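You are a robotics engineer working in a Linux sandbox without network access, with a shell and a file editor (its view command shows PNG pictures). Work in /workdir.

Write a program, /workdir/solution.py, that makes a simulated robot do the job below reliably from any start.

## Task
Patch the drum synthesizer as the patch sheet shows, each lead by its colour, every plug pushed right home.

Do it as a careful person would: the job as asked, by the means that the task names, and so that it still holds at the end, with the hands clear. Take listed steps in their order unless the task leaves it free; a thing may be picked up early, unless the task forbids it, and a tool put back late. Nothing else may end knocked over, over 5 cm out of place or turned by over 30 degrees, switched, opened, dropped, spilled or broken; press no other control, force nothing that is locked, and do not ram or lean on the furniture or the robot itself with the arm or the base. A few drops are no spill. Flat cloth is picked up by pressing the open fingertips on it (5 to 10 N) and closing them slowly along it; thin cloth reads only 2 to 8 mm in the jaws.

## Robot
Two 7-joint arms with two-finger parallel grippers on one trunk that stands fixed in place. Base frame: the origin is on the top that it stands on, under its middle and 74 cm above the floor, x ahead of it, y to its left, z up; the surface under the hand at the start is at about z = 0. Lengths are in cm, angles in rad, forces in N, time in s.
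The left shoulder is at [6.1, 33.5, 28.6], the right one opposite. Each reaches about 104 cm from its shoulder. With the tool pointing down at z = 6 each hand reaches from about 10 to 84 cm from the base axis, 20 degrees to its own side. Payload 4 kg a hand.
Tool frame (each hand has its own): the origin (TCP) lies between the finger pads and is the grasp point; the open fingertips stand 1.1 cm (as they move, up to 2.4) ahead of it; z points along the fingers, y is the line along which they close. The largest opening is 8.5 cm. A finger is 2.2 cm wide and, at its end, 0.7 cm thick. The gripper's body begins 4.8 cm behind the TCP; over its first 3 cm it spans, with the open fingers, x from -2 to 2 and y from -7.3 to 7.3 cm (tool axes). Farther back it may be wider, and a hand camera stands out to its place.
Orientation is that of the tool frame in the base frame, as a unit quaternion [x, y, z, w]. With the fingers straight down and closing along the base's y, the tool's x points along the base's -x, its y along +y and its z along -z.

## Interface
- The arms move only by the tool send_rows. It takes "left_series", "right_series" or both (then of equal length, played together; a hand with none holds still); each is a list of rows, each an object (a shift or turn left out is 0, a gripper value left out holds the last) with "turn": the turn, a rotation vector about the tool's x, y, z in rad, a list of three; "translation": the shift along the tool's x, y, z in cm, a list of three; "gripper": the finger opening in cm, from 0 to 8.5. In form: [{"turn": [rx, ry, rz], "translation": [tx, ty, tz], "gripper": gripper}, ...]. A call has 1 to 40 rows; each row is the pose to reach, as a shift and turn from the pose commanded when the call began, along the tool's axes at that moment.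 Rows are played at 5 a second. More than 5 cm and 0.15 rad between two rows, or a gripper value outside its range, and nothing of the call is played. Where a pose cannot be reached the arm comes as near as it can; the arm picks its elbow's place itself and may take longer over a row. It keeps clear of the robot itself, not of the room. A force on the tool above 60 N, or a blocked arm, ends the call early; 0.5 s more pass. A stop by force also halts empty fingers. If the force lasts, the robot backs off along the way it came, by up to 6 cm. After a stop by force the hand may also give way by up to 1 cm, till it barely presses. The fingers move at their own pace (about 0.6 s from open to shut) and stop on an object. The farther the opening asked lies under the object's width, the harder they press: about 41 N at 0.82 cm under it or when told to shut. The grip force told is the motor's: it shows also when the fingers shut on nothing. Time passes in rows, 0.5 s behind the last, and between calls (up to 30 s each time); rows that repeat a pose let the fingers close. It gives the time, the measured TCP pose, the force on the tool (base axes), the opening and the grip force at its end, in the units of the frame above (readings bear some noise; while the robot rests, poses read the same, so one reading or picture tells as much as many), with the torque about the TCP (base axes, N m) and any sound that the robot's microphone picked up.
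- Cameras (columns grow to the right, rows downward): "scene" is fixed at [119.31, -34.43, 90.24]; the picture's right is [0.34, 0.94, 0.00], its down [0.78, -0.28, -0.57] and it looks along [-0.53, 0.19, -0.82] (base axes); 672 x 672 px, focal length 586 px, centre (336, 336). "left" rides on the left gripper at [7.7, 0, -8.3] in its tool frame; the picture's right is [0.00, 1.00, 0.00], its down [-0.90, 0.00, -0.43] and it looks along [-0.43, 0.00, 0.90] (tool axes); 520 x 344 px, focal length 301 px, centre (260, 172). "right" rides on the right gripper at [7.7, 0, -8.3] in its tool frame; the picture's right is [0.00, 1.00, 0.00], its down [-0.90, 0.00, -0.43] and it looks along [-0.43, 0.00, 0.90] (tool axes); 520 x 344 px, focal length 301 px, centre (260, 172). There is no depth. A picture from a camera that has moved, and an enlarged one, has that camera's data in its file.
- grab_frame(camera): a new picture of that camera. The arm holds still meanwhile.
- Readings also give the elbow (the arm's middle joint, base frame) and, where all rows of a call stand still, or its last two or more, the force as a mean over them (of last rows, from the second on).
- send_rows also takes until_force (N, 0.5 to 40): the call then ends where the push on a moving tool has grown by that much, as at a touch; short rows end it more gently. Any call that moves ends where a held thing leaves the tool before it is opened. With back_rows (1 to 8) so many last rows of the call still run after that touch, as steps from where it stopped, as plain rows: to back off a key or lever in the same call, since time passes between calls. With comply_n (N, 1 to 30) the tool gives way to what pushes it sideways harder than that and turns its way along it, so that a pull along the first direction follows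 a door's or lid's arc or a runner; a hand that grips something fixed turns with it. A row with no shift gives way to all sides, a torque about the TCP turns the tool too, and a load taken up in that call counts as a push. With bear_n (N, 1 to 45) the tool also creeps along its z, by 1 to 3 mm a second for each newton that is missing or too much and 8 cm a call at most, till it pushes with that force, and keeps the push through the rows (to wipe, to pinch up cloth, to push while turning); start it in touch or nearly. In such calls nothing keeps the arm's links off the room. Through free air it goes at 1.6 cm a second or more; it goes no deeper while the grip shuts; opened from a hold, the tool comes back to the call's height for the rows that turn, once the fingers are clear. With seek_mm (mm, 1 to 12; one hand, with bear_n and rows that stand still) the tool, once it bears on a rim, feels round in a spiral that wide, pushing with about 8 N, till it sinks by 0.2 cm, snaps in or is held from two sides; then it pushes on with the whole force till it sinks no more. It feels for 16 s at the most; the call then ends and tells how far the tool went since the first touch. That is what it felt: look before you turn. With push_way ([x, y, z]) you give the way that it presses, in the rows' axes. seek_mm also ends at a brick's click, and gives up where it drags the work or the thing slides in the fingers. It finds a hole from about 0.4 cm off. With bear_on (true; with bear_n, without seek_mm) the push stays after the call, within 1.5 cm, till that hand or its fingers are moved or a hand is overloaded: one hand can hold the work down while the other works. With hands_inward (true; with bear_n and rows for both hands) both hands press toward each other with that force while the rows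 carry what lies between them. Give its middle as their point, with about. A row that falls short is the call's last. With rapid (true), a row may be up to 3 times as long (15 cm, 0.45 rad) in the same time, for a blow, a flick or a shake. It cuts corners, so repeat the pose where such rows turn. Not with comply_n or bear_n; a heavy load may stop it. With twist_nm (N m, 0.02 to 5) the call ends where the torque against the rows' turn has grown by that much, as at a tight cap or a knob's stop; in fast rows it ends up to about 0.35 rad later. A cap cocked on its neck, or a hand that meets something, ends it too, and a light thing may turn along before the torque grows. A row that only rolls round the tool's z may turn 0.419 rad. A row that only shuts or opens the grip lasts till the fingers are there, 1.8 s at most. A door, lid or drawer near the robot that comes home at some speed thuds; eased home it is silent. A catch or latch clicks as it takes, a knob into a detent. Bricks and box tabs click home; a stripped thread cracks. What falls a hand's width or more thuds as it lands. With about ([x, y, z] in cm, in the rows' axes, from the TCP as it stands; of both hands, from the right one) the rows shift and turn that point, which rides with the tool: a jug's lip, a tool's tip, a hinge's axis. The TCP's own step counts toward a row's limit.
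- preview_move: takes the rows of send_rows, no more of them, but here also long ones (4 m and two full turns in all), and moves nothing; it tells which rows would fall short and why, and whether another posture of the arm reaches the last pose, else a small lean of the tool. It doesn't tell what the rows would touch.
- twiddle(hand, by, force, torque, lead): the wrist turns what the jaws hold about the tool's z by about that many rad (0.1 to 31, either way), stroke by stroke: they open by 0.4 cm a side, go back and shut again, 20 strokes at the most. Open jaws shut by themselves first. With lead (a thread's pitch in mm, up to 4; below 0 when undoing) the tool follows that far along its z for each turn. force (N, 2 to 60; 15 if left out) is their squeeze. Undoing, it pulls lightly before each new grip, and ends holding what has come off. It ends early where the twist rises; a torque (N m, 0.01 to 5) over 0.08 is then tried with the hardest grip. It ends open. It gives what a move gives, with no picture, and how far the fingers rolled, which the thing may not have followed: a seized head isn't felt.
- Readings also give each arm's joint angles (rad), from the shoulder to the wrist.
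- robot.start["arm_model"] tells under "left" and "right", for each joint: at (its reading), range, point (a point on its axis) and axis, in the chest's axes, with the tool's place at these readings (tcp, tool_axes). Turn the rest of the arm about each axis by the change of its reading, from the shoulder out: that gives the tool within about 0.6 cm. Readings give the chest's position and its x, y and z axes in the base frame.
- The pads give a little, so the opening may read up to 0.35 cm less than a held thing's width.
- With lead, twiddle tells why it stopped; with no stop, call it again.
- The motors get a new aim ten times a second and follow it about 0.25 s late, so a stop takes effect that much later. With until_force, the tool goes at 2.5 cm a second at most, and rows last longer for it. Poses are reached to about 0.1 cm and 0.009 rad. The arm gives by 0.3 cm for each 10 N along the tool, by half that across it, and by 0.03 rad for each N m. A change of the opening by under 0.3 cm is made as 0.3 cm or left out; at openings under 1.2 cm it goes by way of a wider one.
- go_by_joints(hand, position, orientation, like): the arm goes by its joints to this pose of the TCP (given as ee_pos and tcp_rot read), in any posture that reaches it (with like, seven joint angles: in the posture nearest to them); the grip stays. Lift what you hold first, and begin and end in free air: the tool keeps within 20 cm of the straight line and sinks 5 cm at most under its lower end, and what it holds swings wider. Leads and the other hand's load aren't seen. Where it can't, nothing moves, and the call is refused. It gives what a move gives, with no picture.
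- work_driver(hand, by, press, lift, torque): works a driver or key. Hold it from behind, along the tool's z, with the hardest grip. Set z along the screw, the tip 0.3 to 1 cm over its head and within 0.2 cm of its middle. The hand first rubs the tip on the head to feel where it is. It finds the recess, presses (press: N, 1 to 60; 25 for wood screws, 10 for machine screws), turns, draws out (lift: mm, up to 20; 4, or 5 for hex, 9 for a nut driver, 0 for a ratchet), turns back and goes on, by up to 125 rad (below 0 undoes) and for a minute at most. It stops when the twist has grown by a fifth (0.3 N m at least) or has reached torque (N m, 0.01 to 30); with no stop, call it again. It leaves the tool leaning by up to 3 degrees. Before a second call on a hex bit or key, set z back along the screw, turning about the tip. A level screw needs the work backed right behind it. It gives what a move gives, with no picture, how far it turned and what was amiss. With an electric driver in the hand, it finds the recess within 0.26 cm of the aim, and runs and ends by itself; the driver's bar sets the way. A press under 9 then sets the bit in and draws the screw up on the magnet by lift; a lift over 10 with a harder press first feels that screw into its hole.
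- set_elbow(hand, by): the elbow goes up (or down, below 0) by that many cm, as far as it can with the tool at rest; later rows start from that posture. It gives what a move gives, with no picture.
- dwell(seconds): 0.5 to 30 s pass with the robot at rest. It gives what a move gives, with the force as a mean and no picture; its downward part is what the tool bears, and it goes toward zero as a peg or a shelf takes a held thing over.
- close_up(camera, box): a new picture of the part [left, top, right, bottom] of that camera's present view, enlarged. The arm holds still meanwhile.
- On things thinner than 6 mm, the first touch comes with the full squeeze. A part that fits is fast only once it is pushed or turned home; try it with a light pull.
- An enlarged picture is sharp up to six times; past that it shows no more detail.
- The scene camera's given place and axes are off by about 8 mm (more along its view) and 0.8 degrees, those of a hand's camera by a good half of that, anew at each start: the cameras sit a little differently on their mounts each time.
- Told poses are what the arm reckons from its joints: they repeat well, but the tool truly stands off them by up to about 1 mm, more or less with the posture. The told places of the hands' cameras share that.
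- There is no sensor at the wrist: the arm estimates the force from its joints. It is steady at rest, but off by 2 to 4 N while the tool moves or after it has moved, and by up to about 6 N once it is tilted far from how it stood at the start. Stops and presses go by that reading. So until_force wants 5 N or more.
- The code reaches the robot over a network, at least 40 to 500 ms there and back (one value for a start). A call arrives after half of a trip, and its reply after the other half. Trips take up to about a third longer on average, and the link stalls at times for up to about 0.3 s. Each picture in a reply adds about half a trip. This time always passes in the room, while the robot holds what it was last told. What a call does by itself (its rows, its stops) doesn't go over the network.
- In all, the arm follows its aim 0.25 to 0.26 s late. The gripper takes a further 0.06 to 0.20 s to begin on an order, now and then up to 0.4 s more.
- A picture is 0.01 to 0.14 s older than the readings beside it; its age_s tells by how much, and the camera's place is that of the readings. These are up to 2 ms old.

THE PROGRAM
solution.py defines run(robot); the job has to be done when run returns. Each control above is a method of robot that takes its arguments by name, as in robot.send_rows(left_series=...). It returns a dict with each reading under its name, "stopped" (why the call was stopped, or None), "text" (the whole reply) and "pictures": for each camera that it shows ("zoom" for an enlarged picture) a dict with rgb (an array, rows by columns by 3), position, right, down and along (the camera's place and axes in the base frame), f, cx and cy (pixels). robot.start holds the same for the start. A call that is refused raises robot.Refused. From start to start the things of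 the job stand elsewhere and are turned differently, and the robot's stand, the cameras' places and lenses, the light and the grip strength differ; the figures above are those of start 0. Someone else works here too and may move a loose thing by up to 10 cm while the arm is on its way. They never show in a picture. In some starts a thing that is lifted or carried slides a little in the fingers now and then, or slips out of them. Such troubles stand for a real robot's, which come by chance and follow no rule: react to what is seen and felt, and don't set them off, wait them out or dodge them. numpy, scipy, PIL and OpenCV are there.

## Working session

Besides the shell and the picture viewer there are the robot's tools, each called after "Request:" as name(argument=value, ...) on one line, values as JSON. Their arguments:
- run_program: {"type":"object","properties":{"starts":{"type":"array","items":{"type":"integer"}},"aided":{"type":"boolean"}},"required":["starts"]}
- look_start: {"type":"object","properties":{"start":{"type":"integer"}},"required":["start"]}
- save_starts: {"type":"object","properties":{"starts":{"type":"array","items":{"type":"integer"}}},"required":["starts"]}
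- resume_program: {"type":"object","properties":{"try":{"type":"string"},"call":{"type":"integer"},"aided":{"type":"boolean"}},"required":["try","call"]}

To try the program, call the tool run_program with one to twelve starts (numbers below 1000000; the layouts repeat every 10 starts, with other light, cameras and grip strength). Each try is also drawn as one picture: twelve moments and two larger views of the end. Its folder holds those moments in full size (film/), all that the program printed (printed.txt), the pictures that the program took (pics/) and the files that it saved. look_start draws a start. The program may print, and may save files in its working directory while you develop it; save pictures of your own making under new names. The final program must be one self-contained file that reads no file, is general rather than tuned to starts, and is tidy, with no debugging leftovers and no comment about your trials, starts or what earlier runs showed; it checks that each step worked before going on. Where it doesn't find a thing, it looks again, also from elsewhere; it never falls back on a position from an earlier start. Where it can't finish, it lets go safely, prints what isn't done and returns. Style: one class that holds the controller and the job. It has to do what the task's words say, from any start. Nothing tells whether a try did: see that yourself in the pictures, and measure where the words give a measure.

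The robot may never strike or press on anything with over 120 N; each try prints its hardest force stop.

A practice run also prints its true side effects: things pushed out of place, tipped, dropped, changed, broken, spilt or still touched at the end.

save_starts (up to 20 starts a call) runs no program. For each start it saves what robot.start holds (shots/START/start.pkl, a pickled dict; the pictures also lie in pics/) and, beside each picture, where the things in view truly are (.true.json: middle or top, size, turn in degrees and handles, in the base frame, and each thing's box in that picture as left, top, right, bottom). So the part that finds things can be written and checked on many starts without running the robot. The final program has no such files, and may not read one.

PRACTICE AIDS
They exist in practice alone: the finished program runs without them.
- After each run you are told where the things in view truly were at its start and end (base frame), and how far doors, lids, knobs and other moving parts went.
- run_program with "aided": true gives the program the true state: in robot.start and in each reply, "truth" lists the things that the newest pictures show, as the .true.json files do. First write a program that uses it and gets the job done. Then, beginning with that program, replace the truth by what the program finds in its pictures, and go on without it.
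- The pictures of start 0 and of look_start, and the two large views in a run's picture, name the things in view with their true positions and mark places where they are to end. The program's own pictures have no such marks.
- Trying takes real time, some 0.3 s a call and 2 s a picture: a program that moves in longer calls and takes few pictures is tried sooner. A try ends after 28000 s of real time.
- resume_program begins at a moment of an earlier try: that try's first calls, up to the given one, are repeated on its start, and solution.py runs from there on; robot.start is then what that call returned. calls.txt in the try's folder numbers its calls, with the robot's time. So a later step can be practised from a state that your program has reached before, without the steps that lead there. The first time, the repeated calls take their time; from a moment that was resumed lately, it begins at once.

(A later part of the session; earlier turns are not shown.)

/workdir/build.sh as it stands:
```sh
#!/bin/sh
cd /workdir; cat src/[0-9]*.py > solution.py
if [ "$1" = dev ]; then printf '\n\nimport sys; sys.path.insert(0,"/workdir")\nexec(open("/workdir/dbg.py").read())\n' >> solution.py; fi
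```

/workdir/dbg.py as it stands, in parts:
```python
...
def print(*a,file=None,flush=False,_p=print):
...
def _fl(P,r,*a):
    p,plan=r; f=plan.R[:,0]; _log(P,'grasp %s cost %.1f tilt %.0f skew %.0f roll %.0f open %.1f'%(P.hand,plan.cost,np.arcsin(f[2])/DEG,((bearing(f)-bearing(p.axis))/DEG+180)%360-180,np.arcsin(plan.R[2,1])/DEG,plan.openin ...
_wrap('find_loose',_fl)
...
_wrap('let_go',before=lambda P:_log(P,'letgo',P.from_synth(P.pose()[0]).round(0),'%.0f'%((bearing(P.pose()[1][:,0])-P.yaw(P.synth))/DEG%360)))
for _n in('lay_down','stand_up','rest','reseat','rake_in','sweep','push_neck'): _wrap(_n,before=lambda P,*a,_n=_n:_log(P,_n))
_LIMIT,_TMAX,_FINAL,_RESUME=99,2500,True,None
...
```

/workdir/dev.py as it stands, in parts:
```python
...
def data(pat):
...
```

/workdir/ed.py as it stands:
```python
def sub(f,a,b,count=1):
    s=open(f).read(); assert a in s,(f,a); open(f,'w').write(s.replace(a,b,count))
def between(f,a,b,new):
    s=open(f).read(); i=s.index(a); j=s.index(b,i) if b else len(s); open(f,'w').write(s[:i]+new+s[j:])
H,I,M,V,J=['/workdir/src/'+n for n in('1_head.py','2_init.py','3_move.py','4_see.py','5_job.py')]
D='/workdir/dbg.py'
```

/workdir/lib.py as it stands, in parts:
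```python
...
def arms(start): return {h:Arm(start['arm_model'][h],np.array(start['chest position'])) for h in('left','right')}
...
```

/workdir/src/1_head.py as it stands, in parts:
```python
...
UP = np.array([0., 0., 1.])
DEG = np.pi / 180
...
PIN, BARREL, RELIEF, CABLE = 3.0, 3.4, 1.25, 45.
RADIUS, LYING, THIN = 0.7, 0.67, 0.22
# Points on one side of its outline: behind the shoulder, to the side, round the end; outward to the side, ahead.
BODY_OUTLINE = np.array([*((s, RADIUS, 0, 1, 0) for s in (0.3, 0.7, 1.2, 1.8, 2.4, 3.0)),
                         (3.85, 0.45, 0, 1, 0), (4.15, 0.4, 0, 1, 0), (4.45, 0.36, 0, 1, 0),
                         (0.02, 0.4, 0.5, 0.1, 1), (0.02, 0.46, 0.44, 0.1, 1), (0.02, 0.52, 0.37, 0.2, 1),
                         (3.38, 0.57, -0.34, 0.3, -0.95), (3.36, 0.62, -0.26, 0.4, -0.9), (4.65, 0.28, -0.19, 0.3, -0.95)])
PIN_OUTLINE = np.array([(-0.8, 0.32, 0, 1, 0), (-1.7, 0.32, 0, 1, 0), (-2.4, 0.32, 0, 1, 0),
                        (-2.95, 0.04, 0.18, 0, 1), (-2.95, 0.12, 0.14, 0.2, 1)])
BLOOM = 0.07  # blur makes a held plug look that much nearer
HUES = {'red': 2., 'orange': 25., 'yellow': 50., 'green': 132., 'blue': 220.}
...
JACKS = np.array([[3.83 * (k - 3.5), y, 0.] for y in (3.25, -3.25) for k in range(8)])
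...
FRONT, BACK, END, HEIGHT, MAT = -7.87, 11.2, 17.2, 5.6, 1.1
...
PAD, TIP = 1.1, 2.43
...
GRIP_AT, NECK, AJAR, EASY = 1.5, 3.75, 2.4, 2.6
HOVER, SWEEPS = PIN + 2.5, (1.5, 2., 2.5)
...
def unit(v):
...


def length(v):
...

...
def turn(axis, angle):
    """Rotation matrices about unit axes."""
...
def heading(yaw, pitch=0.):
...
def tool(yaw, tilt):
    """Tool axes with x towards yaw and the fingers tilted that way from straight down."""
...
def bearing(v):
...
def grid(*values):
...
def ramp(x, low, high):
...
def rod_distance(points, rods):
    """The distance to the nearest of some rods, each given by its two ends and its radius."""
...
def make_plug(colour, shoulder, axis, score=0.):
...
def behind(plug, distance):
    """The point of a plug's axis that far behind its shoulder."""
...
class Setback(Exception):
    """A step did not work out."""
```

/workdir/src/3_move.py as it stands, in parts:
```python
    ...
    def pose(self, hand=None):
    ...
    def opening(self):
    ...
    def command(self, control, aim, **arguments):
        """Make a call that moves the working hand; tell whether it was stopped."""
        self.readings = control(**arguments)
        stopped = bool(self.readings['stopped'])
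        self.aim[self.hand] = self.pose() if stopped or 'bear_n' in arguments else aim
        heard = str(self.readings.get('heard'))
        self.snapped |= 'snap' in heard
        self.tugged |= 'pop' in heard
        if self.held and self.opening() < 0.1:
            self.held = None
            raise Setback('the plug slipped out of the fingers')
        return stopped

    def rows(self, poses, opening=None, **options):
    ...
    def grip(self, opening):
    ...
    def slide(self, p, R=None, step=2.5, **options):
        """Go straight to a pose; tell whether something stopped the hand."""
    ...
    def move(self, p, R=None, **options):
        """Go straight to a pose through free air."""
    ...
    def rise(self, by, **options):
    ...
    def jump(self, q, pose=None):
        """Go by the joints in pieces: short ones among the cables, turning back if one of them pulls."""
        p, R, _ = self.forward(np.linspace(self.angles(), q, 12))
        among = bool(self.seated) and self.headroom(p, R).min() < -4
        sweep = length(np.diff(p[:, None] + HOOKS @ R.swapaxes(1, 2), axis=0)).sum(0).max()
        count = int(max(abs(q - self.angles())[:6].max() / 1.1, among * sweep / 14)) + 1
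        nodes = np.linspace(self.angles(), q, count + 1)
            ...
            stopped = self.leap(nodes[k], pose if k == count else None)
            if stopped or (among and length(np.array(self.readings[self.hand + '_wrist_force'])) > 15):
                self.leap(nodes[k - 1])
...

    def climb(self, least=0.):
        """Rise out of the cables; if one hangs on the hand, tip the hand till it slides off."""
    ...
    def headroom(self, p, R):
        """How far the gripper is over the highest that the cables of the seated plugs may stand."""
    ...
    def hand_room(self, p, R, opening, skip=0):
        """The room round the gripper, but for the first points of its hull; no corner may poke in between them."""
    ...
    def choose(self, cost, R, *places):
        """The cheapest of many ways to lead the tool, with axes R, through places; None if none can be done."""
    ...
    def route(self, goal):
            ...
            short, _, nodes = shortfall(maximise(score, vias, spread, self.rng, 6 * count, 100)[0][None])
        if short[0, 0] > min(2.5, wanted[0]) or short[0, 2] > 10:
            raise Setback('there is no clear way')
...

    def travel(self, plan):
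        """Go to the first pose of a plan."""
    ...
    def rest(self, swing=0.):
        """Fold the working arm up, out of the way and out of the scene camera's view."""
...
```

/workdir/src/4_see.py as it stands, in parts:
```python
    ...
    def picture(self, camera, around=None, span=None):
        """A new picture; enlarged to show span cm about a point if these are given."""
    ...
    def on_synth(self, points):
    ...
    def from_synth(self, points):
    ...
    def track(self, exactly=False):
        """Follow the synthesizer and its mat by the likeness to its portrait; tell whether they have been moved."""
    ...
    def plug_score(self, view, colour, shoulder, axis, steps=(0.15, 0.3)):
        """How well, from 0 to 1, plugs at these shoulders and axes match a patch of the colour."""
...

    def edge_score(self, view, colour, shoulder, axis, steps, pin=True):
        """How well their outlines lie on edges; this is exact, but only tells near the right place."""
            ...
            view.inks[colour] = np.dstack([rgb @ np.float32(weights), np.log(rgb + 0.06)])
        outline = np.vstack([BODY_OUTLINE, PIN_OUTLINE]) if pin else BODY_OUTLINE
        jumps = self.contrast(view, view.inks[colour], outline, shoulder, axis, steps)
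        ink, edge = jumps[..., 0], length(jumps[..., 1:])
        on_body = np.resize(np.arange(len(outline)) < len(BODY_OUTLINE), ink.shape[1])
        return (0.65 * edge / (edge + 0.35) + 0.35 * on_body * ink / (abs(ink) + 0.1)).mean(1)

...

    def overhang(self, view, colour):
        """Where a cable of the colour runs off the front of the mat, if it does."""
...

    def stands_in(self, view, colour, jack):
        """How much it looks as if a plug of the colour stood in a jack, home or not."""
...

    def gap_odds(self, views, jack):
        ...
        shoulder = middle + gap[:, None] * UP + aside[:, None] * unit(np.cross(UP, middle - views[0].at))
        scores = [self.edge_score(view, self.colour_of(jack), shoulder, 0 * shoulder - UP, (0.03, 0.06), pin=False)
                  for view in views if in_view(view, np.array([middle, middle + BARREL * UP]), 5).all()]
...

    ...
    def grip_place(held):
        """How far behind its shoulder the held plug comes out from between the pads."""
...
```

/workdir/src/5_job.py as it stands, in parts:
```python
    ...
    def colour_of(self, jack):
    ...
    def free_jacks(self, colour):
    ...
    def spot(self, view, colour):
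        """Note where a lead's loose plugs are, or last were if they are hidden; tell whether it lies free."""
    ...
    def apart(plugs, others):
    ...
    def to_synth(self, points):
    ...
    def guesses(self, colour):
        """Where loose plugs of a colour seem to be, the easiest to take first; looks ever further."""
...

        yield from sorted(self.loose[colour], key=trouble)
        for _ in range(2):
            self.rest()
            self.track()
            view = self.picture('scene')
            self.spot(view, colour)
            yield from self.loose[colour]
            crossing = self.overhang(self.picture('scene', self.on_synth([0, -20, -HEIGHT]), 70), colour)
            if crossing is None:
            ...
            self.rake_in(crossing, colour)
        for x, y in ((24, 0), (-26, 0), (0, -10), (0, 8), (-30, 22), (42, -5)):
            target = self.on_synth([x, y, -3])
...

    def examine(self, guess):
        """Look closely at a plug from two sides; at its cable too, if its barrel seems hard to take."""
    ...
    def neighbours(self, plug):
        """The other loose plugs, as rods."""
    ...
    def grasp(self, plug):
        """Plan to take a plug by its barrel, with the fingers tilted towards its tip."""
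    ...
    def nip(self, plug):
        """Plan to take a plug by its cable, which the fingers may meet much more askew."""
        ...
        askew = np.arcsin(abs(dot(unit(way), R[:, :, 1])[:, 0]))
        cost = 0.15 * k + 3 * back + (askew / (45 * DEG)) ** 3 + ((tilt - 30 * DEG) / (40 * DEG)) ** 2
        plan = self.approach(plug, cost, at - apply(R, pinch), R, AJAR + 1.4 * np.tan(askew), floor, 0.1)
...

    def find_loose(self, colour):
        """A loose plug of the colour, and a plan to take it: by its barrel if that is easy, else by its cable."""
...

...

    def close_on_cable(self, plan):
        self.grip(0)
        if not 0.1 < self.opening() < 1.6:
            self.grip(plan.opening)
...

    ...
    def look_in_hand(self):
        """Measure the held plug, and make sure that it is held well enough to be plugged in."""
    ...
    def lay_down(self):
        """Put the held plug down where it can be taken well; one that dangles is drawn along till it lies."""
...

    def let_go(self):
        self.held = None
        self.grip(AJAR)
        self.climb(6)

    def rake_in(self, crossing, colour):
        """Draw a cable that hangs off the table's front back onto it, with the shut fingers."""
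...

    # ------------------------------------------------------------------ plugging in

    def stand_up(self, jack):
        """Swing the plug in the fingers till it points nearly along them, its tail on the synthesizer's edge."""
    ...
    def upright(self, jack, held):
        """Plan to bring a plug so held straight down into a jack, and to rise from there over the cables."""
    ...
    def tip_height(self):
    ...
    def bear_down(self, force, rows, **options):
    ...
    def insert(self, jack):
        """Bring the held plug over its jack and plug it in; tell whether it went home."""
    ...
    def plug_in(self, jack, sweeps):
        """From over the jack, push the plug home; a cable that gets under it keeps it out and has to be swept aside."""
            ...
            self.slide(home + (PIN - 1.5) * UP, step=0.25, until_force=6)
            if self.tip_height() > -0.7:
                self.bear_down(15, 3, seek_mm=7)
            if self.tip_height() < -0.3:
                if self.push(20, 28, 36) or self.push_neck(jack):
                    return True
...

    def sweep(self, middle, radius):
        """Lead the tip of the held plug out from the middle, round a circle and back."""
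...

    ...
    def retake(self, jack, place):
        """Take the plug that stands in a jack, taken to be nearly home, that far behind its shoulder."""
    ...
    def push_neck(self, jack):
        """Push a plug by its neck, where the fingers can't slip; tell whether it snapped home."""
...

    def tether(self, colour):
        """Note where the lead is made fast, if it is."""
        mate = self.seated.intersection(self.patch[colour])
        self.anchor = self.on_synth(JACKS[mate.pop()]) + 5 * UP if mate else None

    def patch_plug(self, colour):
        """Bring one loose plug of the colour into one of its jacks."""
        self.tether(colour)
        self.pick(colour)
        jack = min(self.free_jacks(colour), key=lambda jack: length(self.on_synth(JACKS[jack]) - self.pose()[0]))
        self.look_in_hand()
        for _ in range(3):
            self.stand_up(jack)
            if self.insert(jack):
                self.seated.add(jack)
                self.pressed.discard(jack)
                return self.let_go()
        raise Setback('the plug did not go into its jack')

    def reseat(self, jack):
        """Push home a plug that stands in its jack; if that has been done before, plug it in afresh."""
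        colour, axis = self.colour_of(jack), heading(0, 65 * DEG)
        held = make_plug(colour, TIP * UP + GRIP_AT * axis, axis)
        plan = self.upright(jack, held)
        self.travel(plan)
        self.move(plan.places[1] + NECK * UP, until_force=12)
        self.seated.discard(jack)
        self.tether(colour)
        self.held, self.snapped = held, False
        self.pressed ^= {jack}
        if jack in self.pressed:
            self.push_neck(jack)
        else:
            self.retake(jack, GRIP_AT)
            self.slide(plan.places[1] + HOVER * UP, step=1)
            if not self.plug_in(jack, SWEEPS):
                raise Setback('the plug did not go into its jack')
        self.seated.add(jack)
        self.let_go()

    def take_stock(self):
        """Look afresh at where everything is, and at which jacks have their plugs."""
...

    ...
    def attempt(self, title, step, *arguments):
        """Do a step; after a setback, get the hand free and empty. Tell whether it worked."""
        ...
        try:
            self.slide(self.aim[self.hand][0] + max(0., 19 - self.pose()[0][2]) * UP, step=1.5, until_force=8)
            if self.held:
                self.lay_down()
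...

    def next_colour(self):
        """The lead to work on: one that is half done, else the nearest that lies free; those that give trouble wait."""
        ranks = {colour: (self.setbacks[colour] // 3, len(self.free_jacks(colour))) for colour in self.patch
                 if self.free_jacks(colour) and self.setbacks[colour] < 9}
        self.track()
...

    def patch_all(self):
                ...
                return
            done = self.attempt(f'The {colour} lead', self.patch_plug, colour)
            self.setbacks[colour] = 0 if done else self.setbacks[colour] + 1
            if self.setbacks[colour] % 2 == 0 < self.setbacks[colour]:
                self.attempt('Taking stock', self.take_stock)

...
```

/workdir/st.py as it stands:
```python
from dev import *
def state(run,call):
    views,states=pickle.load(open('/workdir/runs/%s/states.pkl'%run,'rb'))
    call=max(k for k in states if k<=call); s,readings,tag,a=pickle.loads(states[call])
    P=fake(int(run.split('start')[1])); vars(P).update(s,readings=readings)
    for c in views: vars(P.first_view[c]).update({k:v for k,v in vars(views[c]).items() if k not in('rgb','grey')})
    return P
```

```bash
cd /workdir && python3 - <<'E'
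from ed import *
between(H,"# Points on one side of its outline","BLOOM =",'''# Points on one side of its outline: behind the shoulder, to the side, round the end; outward to the side, ahead.
REAR_OUTLINE = np.array([*((s, RADIUS, 0, 1, 0) for s in (0.3, 0.7, 1.2, 1.8, 2.4, 3.0)),
                         (3.85, 0.45, 0, 1, 0), (4.15, 0.4, 0, 1, 0), (4.45, 0.36, 0, 1, 0),
                         (3.38, 0.57, -0.34, 0.3, -0.95), (3.36, 0.62, -0.26, 0.4, -0.9), (4.65, 0.28, -0.19, 0.3, -0.95)])
BODY_OUTLINE = np.array([*REAR_OUTLINE, (0.02, 0.4, 0.5, 0.1, 1), (0.02, 0.46, 0.44, 0.1, 1), (0.02, 0.52, 0.37, 0.2, 1)])
PLUG_OUTLINE = np.array([*BODY_OUTLINE, (-0.8, 0.32, 0, 1, 0), (-1.7, 0.32, 0, 1, 0), (-2.4, 0.32, 0, 1, 0),
                         (-2.95, 0.04, 0.18, 0, 1), (-2.95, 0.12, 0.14, 0.2, 1)])
''')
sub(V,"steps, pin=True):","steps, outline=PLUG_OUTLINE):")
sub(V,"""        outline = np.vstack([BODY_OUTLINE, PIN_OUTLINE]) if pin else BODY_OUTLINE
""","")
sub(V,"np.resize(np.arange(len(outline)) < len(BODY_OUTLINE), ink.shape[1])","np.resize(outline[:, 0] > 0, ink.shape[1])")
sub(V,"(0.03, 0.06), pin=False)","(0.03, 0.06), REAR_OUTLINE)")
between(V,"    def overhang(","    def stands_in","")
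# route, jump, slip
sub(M,"if short[0, 0] > min(2.5, wanted[0]) or","if short[0, 0] > np.clip(wanted[0], 0.3, 2.5) or")
sub(M,"""            if stopped or (among and length(np.array(self.readings[self.hand + '_wrist_force'])) > 15):""",
"""            if stopped or ((among or self.held) and length(np.array(self.readings[self.hand + '_wrist_force'])) > 12):""")
sub(M,"if self.held and self.opening() < 0.1:","if self.held and self.opening() < 0.1 and not self.snapped:")
sub(J,"""    def let_go(self):
        self.held = None
""","""    def let_go(self):
        self.held, self.snapped = None, False
""")
between(J,"        for _ in range(2):\n            self.rest()\n            self.track()","        for x, y in ((24, 0)","""        self.rest()
        self.track()
        view = self.picture('scene')
        self.spot(view, colour)
        yield from self.loose[colour]
""")
between(J,"    def rake_in(","    # ------------------------------------------------------------------ plugging in","")
# seek
sub(J,"""            if self.tip_height() > -0.7:
                self.bear_down(15, 3, seek_mm=7)
            if self.tip_height() < -0.3:
""","""            if self.tip_height() < -0.7 or self.seek():
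""")
sub(J,"""    def sweep(self, middle, radius):""","""    def seek(self):
        \"\"\"Feel round for the hole; tell whether the pin sank into it before the search ran out.\"\"\"
        began = self.readings['time_s']
        self.bear_down(15, 3, seek_mm=7)
        return self.tip_height() < (-0.3 if self.readings['time_s'] < began + 15 else -1.2)

    def sweep(self, middle, radius):""")
# ways to get at a plug
sub(J,"cost = 0.15 * k + 3 * back","cost = 0.15 * k + 0.02 * k ** 2 + 3 * back")
between(J,"    def find_loose(","    def close_on_cable",'''    def shove(self, plug):
        """Plan to wipe a plug away from the end of the synthesizer that it lies by, with the shut fingers."""
        middle = behind(plug, BARREL / 2)
        x, _, z = self.from_synth(middle)
        if abs(x) < END - 1 or z > -2 or self.to_synth(middle) > 4.5:
            return None
        out = np.sign(x) * self.synth[1][:, 0]
        yaw, tilt, inset = grid(bearing(out) + np.arange(0, 360, 15) * DEG, np.arange(-30, 31, 10) * DEG, np.arange(0, 2.5, 0.3))
        R = tool(yaw, tilt)
        p = middle - inset[:, None] * out - TIP * R[:, :, 2]
        cost = 4.5 - inset + abs(tilt) + 1.5 * ramp(rod_distance(middle + 7 * out, self.neighbours(plug)), 4, 1)
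        cost[self.hand_room(p, R, 0.) < 0.25] = np.inf
        plan = self.choose(cost, R, p + np.maximum(-self.headroom(p, R), 6)[:, None] * UP, p, p + 8 * out)
        if plan:
            plan.held = None
        return plan

    def way_to_take(self, plug):
        """Plan to take a plug by its barrel if that is easy, else to get at it in the least troublesome way."""
        plan, setbacks = self.grasp(plug), self.setbacks[plug.colour]
        if plan and plan.cost < EASY - setbacks % 2:
            return plan
        plans = [plan for plan in (plan, self.nip(plug), self.shove(plug)) if plan]
        return min(plans, key=lambda plan: plan.cost + 2 * setbacks * self.rng.random(), default=None)

    def find_loose(self, colour):
        """A loose plug of the colour, and a plan to get at it."""
        found = []
        for guess in self.guesses(colour):
            if self.apart([guess], found):
                plug = self.examine(guess)
                self.loose[colour] = self.apart(self.loose[colour], [guess, plug or guess]) + [plug] * bool(plug)
                plan = plug and self.way_to_take(plug)
                if plan:
                    return plug, plan
                found += self.apart([plug] * bool(plug), found)
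            if len(found) == len(self.free_jacks(colour)):
                raise Setback('its plug lies where it cannot be taken')
        raise Setback('no plug was found within reach')

    def pick(self, colour):
        """Take a plug by its barrel; one that lies badly is first brought to lie better."""
        for _ in range(4):
            plug, plan = self.find_loose(colour)
            self.travel(plan)
            self.move(plan.places[1] + 6 * UP, until_force=10)
            if not plan.held:
                self.wipe(plug, plan)
            elif self.grip_place(plan.held) > BARREL:
                self.take(plug, plan, self.close_on_cable, 0.45)
                self.lay_down()
            else:
                return self.take(plug, plan, self.close_on_barrel, 0.15)
        raise Setback('its plug lies where it cannot be taken')

    def wipe(self, plug, plan):
        _, start, end = plan.places
        self.grip(0)
        self.move(start + 2.5 * UP, until_force=12)
        self.slide(start - 1.2 * UP, step=0.4, until_force=6)
        start, R = self.aim[self.hand]
        self.rows([(start + t * (end - start) * [1, 1, 0], R) for t in np.linspace(0, 1, 24)],
                  bear_n=5, push_way=(-R[2]).tolist())
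        self.loose[plug.colour] = [*self.apart(self.loose[plug.colour], [plug]),
                                   make_plug(plug.colour, plug.shoulder + 0.8 * (end - start) * [1, 1, 0], plug.axis)]
        self.climb(6)

    def take(self, plug, plan, close, deeper):
        """From over a plug, feel down to what it lies on, close the fingers and lift it."""
        _, low, high = plan.places
        self.grip(plan.opening)
        if self.plug_score(self.picture(self.hand), plug.colour, plug.shoulder[None], plug.axis[None], (0.2, 0.3))[0] < 0.3:
            if self.grip_place(plan.held) < BARREL:
                raise Setback('the plug has moved')
        self.move(low + 2.5 * UP, until_force=12)
        if self.slide(low - deeper * UP, step=0.4, until_force=7) and self.pose()[0][2] > low[2] + 0.5:
            raise Setback('something is under the fingers')
        self.held = close(plan)
        self.loose[plug.colour] = self.apart(self.loose[plug.colour], [plug])
        self.move(high, until_force=12)

''')
sub(J,"if not 0.1 < self.opening() < 1.6:","if not 0.1 < self.opening() < 0.55:")
between(J,"    def tether(self","    def take_stock",'''    def tether(self, colour):
        """Note where the lead is made fast, if it is; give that jack."""
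        mate = min(self.seated.intersection(self.patch[colour]), default=None)
        self.anchor = None if mate is None else self.on_synth(JACKS[mate]) + 5 * UP
        return mate

    def patch_plug(self, colour):
        """Bring one loose plug of the colour into one of its jacks."""
        mate = self.tether(colour)
        if mate is not None and self.setbacks[colour] % 4 == 2:
            self.hoist(mate)
        else:
            self.pick(colour)
        jack = min(self.free_jacks(colour), key=lambda jack: length(self.on_synth(JACKS[jack]) - self.pose()[0]))
        self.look_in_hand()
        for _ in range(3):
            self.stand_up(jack)
            if self.insert(jack):
                self.seated.add(jack)
                self.pressed.discard(jack)
                return self.let_go()
        raise Setback('the plug did not go into its jack')

    def straddle(self, jack):
        """Bring the open fingers down round the cable over a seated plug, which then counts as held."""
        colour, axis = self.colour_of(jack), heading(0, 65 * DEG)
        held = make_plug(colour, TIP * UP + GRIP_AT * axis, axis)
        plan = self.upright(jack, held)
        self.travel(plan)
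        self.move(plan.places[1] + NECK * UP, until_force=12)
        self.seated.discard(jack)
        self.tether(colour)
        self.held = held

    def unplug(self, jack):
        self.retake(jack, GRIP_AT)
        self.slide(self.aim[self.hand][0] + HOVER * UP, step=1)
        self.tugged = False

    def hoist(self, jack):
        """Draw out a seated plug and lift its lead by it, to let the other plug down on the free part of the mat."""
        self.straddle(jack)
        self.unplug(jack)
        self.rise(14, until_force=10)
        (start, turned), landing = self.aim[self.hand], self.mat[0] + 19 * self.mat[1][:, 0]
        top, swing = grid(np.arange(60, 86, 5), np.arange(30, 111, 20) * DEG)
        R = turn(unit(np.cross(start - self.arms[self.hand].shoulder, UP)), swing) @ turned
        over = [place * [1, 1, 0] + z[:, None] * UP for place, z in ((start, top), (landing, top), (landing, 0 * top + 38))]
        plan = self.choose(swing - 0.2 * top, R, *over)
        if not plan:
            raise Setback('the lead cannot be lifted clear')
        for place in plan.places:
            self.move(place, plan.R, until_force=9)
        self.loose[self.held.colour] = []

    def reseat(self, jack):
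        """Push home a plug that stands in its jack; if that has been done before, plug it in afresh."""
        self.straddle(jack)
        self.pressed ^= {jack}
        if jack in self.pressed:
            self.push_neck(jack)
        else:
            self.unplug(jack)
            if not self.plug_in(jack, SWEEPS):
                raise Setback('the plug did not go into its jack')
        self.seated.add(jack)
        self.let_go()

''')
between(J,"        try:\n            self.slide(self.aim[self.hand][0] + max(0., 19","        self.grip(AJAR)\n        return False",'''        try:
            snagged = self.slide(self.aim[self.hand][0] + max(0., 19 - self.pose()[0][2]) * UP, step=1.5, until_force=8)
            if self.held and snagged:
                raise Setback('the lead is caught')
            if self.held:
                self.lay_down()
        except (Setback, self.robot.Refused):
            self.held = None
            self.slide(self.aim[self.hand][0] * [1, 1, 0], until_force=6)
            self.grip(AJAR)
            self.slide(self.aim[self.hand][0] + 6 * UP)
''')
sub(J,"ranks = {colour: (self.setbacks[colour] // 3,","ranks = {colour: (self.setbacks[colour] // 4,")
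sub(J,"self.setbacks[colour] < 9}","self.setbacks[colour] < 12}")
sub(J,"""            done = self.attempt(f'The {colour} lead', self.patch_plug, colour)
            self.setbacks[colour] = 0 if done else self.setbacks[colour] + 1
""","""            free = len(self.free_jacks(colour))
            self.attempt(f'The {colour} lead', self.patch_plug, colour)
            self.setbacks[colour] = 0 if len(self.free_jacks(colour)) < free else self.setbacks[colour] + 1
""")
sub(D,"'rake_in',","'wipe','hoist',")
sub(D,"'at %.0f'%P.grip_place(plan.held)","'at %.0f'%(P.grip_place(plan.held) if plan.held else 99)")
sub(D,"np.arcsin(plan.R[2,1])/DEG,plan.opening)","np.arcsin(plan.R[2,1])/DEG,getattr(plan,'opening',0))")
E
sed -i "s/'rake',/'wipe','hoist',/" brief.sh; ./build.sh; cat > t37.py <<'E'
from st import *
for s in range(50,60):
    r='024_start%d'%s; L=[d for d in data(r) if d[1]=='lying' and d[3] is not None]; seen=[]
    calls=[int(l.split()[0]) for l in open(f'runs/{r}/log.txt') if ' examine [' in l]
    for d,c in zip(L,calls):
        P=state(r,c); P.synth,P.mat,P.sheet=d[6]; p=d[3]; P.setbacks[p.colour]=0
        if P.to_synth(behind(p,1.7))>4.5 or not P.apart([p],seen): continue
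        seen.append(p); g,n,w=P.grasp(p),P.nip(p),P.shove(p)
        f=lambda x:'%.1f'%x.cost if x else '-'
        print(s,c,p.colour,P.from_synth(p.shoulder).round(0),'%.0f'%((bearing(p.axis)-P.yaw(P.synth))/DEG%360),'g',f(g),'n',f(n),'w',f(w),'' if not w else 'inset %.1f yaw %.0f tilt %.0f'%(length((w.places[1]+TIP*w.R[:,2]-behind(p,1.7))),(bearing(w.R[:,0])-P.yaw(P.synth))/DEG%360,np.arcsin(w.R[2,0])/DEG))
E
timeout 500 python3 t37.py
```

```text
50 68 yellow [ 20. -12.  -5.] 278 g 2.3 n - w 2.3 inset 2.4 yaw 300 tilt 0
50 498 orange [-21.  12.  -6.] 103 g - n 7.7 w 3.1 inset 1.8 yaw 345 tilt 10
51 27 red [-21.   5.  -6.] 270 g - n 3.1 w - 
51 395 white [-1. 13. -5.] 194 g - n 1.9 w - 
51 533 yellow [ 20. -12.  -5.] 279 g 2.4 n 2.5 w 2.5 inset 2.4 yaw 240 tilt -10
52 66 red [-21.  -0.  -6.] 251 g - n - w 3.7 inset 1.5 yaw 0 tilt 0
52 605 orange [-21.  -0.  -4.] 194 g 1.5 n 1.6 w 4.4 inset 0.6 yaw 75 tilt -10
52 651 red [-21.  -4.  -6.] 238 g - n - w - 
53 334 yellow [ 20. -12.  -5.] 280 g 3.0 n - w 2.3 inset 2.4 yaw 285 tilt 0
53 561 blue [-10.   5.   1.] 92 g 1.2 n 1.3 w - 
54 169 orange [ 7. 14. -5.] 173 g - n 4.4 w - 
54 504 yellow [ 20. -12.  -5.] 284 g 3.1 n - w 2.3 inset 2.4 yaw 105 tilt 0
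55 238 blue [16. -5.  1.] 1 g - n 0.8 w - 
55 368 yellow [ 20. -12.  -5.] 283 g 3.0 n - w 2.5 inset 2.4 yaw 105 tilt 0
55 416 yellow [-5.  4.  2.] 28 g - n 3.6 w - 
55 447 yellow [-12.   5.   1.] 303 g - n - w - 
55 560 white [-18.   2.  -6.] 254 g - n 3.1 w - 
55 630 orange [-17. -11.  -6.] 277 g - n - w - 
55 642 orange [1. 1. 2.] 194 g 0.9 n 1.5 w - 
55 719 orange [-20.  -3.  -6.] 265 g - n - w - 
55 795 yellow [-11.   4.   1.] 280 g 2.4 n 0.9 w - 
56 66 red [-21.  -4.  -6.] 254 g - n 5.6 w 4.9 inset 0.0 yaw 0 tilt -10
56 376 yellow [ 20. -12.  -5.] 278 g 2.6 n - w 2.4 inset 2.4 yaw 285 tilt 0
57 67 red [-22.   1.  -6.] 245 g 1.7 n - w 3.9 inset 1.8 yaw 0 tilt 0
57 340 yellow [ 20. -12.  -5.] 278 g 2.3 n - w 2.4 inset 2.4 yaw 285 tilt 0
58 67 red [-20.  -2.  -6.] 257 g - n - w 4.0 inset 0.9 yaw 0 tilt 0
58 548 orange [ 3. -2.  1.] 294 g 1.5 n 1.6 w - 
59 65 yellow [ 21. -12.  -5.] 281 g 1.5 n - w 2.7 inset 2.4 yaw 240 tilt -10
```

```bash
cd /workdir && wc -l src/*.py solution.py dbg.py && cat src/1_head.py
```

```text
   201 src/1_head.py
    20 src/2_init.py
   295 src/3_move.py
   409 src/4_see.py
   661 src/5_job.py
  1586 solution.py
   109 dbg.py
  3281 total
"""Patch the drum synthesizer as its patch sheet shows.

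Each plug is picked up by its barrel, stood up in the fingers against the synthesizer's front
edge, measured there with the hand camera and pushed into its jack until it snaps home.
Lengths are in cm and angles in rad. A pose is a pair (position, axes as columns).
"""
from types import SimpleNamespace

import cv2
import numpy as np
from scipy.optimize import least_squares
from scipy.spatial.transform import Rotation

HANDS = ('left', 'right')
UP = np.array([0., 0., 1.])
DEG = np.pi / 180

# A plug, from its shoulder (where the pin leaves the barrel), and its cable.
PIN, BARREL, RELIEF, CABLE = 3.0, 3.4, 1.25, 45.
RADIUS, LYING, THIN = 0.7, 0.67, 0.22
# Points on one side of its outline: behind the shoulder, to the side, round the end; outward to the side, ahead.
REAR_OUTLINE = np.array([*((s, RADIUS, 0, 1, 0) for s in (0.3, 0.7, 1.2, 1.8, 2.4, 3.0)),
                         (3.85, 0.45, 0, 1, 0), (4.15, 0.4, 0, 1, 0), (4.45, 0.36, 0, 1, 0),
                         (3.38, 0.57, -0.34, 0.3, -0.95), (3.36, 0.62, -0.26, 0.4, -0.9), (4.65, 0.28, -0.19, 0.3, -0.95)])
BODY_OUTLINE = np.array([*REAR_OUTLINE, (0.02, 0.4, 0.5, 0.1, 1), (0.02, 0.46, 0.44, 0.1, 1), (0.02, 0.52, 0.37, 0.2, 1)])
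PLUG_OUTLINE = np.array([*BODY_OUTLINE, (-0.8, 0.32, 0, 1, 0), (-1.7, 0.32, 0, 1, 0), (-2.4, 0.32, 0, 1, 0),
                         (-2.95, 0.04, 0.18, 0, 1), (-2.95, 0.12, 0.14, 0.2, 1)])
BLOOM = 0.07  # blur makes a held plug look that much nearer
HUES = {'red': 2., 'orange': 25., 'yellow': 50., 'green': 132., 'blue': 220.}
COLOURS = (*HUES, 'white')

# The synthesizer, from the middle of its jacks: x along the rows, y to the back, z up.
JACKS = np.array([[3.83 * (k - 3.5), y, 0.] for y in (3.25, -3.25) for k in range(8)])
GAPS = np.arange(-0.8, 2.6, 0.05)  # heights of a plug's shoulder over the panel that are tried
FRONT, BACK, END, HEIGHT, MAT = -7.87, 11.2, 17.2, 5.6, 1.1
MAT_SIZE = np.array([68., 36.])
SYNTH_PARTS = (((-END, FRONT, -9), (END, BACK, 0)), ((-6, 7.3, 0), (14.5, 9.9, 2)),
               ((-END, FRONT - 0.4, -9), (1.4 - END, BACK, 0.4)), ((END - 1.4, FRONT - 0.4, -9), (END, BACK, 0.4)))
CORNERS = np.array([(x, y, 0.4) for x in (-END, END) for y in (FRONT - 0.4, BACK)])

# The sheet, from the middle of its foot: x to the right, y up the paper.
SHEET_SIZE, SHEET_LEAN = np.array([42., 29.7]), 32 * DEG
MARKS = np.array([[4.84 * (k - 3.5), y] for y in (21.85, 14.15) for k in range(8)])

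# The gripper, in the tool frame. Sections of the fingers: z, half width in x, thickness in y.
PAD, TIP = 1.1, 2.43
SECTIONS = ((TIP, PAD, 0.68), (1.75, PAD, 1.35), (0.7, PAD, 1.35), (-0.4, PAD, 1.35), (-1.5, 1.4, 1.45),
            (-2.1, 1.4, 2.85), (-3.6, 1.75, 3.9), (-5.1, 1.75, 4.9), (-6.6, 1.75, 5.95), (-8.4, 2., 5.95))
BALLS = np.array([[0, 0, -6.8, 2], [0, 0, -12.5, 4.3], [0, 0, -17, 4.8], [0, 0, -22, 4.8], [-3.7, 0, -10.3, 2.6],
                  [8.2, 0, -10, 2.2], [5.5, 2.2, -15.4, 3.2], [5.5, -2.2, -15.4, 3.2]])
HOOKS = np.array([[0, 0, TIP], [0, 6.6, -6.6], [0, -6.6, -6.6], [10, 0, -8.4]])
GRIP_AT, NECK, AJAR, EASY = 1.5, 3.75, 2.4, 2.6
HOVER, SWEEPS = PIN + 2.5, (1.5, 2., 2.5)
DODGES = np.array([[0, 0.9, 0], [0, -0.7, 0], [0.8, 0, 0], [-0.8, 0, 0], [0, 0.4, 1.4], [0, 0.4, -1.4], [0, 0, 0]])
SIGHT = np.array([-0.3, 0, 0.954])
REST = -0.12, 0, 1.35, 0, 1.95


def unit(v):
    v = np.asarray(v, float)
    return v / np.maximum(np.linalg.norm(v, axis=-1, keepdims=True), 1e-9)


def length(v):
    return np.sqrt(np.einsum('...i,...i', v, v))


def dot(a, b):
    return (a * b).sum(-1, keepdims=True)


def apply(R, v):
    return (R @ np.asarray(v, float)[..., None])[..., 0]


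def turn(axis, angle):
    """Rotation matrices about unit axes."""
    K = np.cross(np.eye(3), np.asarray(axis, float)[..., None, :])
    angle = np.asarray(angle, float)[..., None, None]
    return np.eye(3) + np.sin(angle) * K + (1 - np.cos(angle)) * (K @ K)


def heading(yaw, pitch=0.):
    yaw, pitch = np.broadcast_arrays(yaw, pitch)
    return np.stack([np.cos(yaw) * np.cos(pitch), np.sin(yaw) * np.cos(pitch), np.sin(pitch)], -1)


def axes(z, x):
    """The frame with this z whose x is as near to the given one as can be."""
    z, x = np.broadcast_arrays(unit(z), x)
    x = unit(x - z * dot(x, z))
    return np.stack([x, np.cross(z, x), z], -1)


def tool(yaw, tilt):
    """Tool axes with x towards yaw and the fingers tilted that way from straight down."""
    return axes(heading(yaw, tilt - np.pi / 2), heading(yaw, tilt))


def bearing(v):
    return np.arctan2(v[..., 1], v[..., 0])


def grid(*values):
    return [g.ravel() for g in np.meshgrid(*values, indexing='ij')]


def ramp(x, low, high):
    return np.clip((x - low) / (high - low), 0, 1)


def box_distance(points, low, high):
    out = np.maximum(np.asarray(low) - points, points - np.asarray(high))
    return length(np.maximum(out, 0)) + np.minimum(out.max(-1), 0)


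def rod_distance(points, rods):
    """The distance to the nearest of some rods, each given by its two ends and its radius."""
    nearest = np.full(points.shape[:-1], np.inf)
    for a, b, radius in rods:
        along = np.clip((points - a) @ (b - a) / np.sum((b - a) ** 2), 0, 1)
        nearest = np.minimum(nearest, length(points - a - along[..., None] * (b - a)) - radius)
    return nearest


def project(view, points):
    d = (points - view.at) @ view.axes
    return view.centre + view.f * d[..., :2] / np.maximum(d[..., 2:], 0.1)


def rays(view, pixels):
    d = (np.asarray(pixels, float) - view.centre) / view.f
    return unit(d @ view.axes[:, :2].T + view.axes[:, 2])


def at_height(view, pixels, z):
    ray = rays(view, pixels)
    return view.at + ray * (z - view.at[2]) / np.minimum(ray[..., 2:], -0.05)


def in_view(view, points, margin=0.):
    pixels = project(view, points)
    return np.all((pixels > margin) & (pixels < np.array(view.rgb.shape[1::-1]) - margin), -1)


def sample(image, pixels):
    flat = (pixels.reshape(len(pixels), -1, 2) - 0.5).astype(np.float32)
    values = cv2.remap(image, flat, None, cv2.INTER_LINEAR, borderMode=cv2.BORDER_REPLICATE)
    return values.reshape(pixels.shape[:-1] + image.shape[2:])


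def flatten(view, image, middle, right, down, size, scale):
    """The image as it lies on a rectangle in space, at scale pixels a cm."""
    shape = np.round(np.asarray(size) * scale).astype(int)
    corner = middle - right * (shape[0] - 1) / 2 / scale - down * (shape[1] - 1) / 2 / scale
    lens = np.array([[view.f, 0, view.centre[0] - 0.5], [0, view.f, view.centre[1] - 0.5], [0, 0, 1]])
    warp = lens @ view.axes.T @ np.column_stack([right / scale, down / scale, corner - view.at])
    return cv2.warpPerspective(image, warp, tuple(shape), flags=cv2.INTER_LINEAR | cv2.WARP_INVERSE_MAP,
                               borderMode=cv2.BORDER_REPLICATE)


def blur(image, sigma):
    return cv2.GaussianBlur(image, (0, 0), max(sigma, 0.3))


def peak(image):
    """The highest value and its place (column, row), to a fraction of a pixel."""
    row, col = np.unravel_index(image[1:-1, 1:-1].argmax(), np.subtract(image.shape, 2))
    near = image[row:row + 3, col:col + 3]
    shift = [np.clip((c - a) / max(4 * b - 2 * a - 2 * c, 1e-9), -0.5, 0.5) for a, b, c in (near[1], near[:, 1])]
    return near[1, 1], np.array([col, row]) + 1 + shift


def maximise(score, start, spread, rng, rounds=12, tries=300):
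    """Cross-entropy search; score takes one candidate a row."""
    best, mean, cov = np.array(start, float), np.array(start, float), np.diag(np.square(spread))
    for _ in range(rounds):
        candidates = np.vstack([best, rng.multivariate_normal(mean, cov, tries)])
        values = score(candidates)
        elite = candidates[np.argsort(-values)[:tries // 10]]
        best, mean, cov = elite[0], elite.mean(0), 0.25 * cov + np.cov(elite.T)
    return best, values.max()


def make_plug(colour, shoulder, axis, score=0.):
    return SimpleNamespace(colour=colour, shoulder=shoulder, axis=axis, score=score)


def behind(plug, distance):
    """The point of a plug's axis that far behind its shoulder."""
    return plug.shoulder - distance * plug.axis


def reversed_plug(plug):
    return make_plug(plug.colour, behind(plug, BARREL), -plug.axis, plug.score)


class Setback(Exception):
    """A step did not work out."""
```

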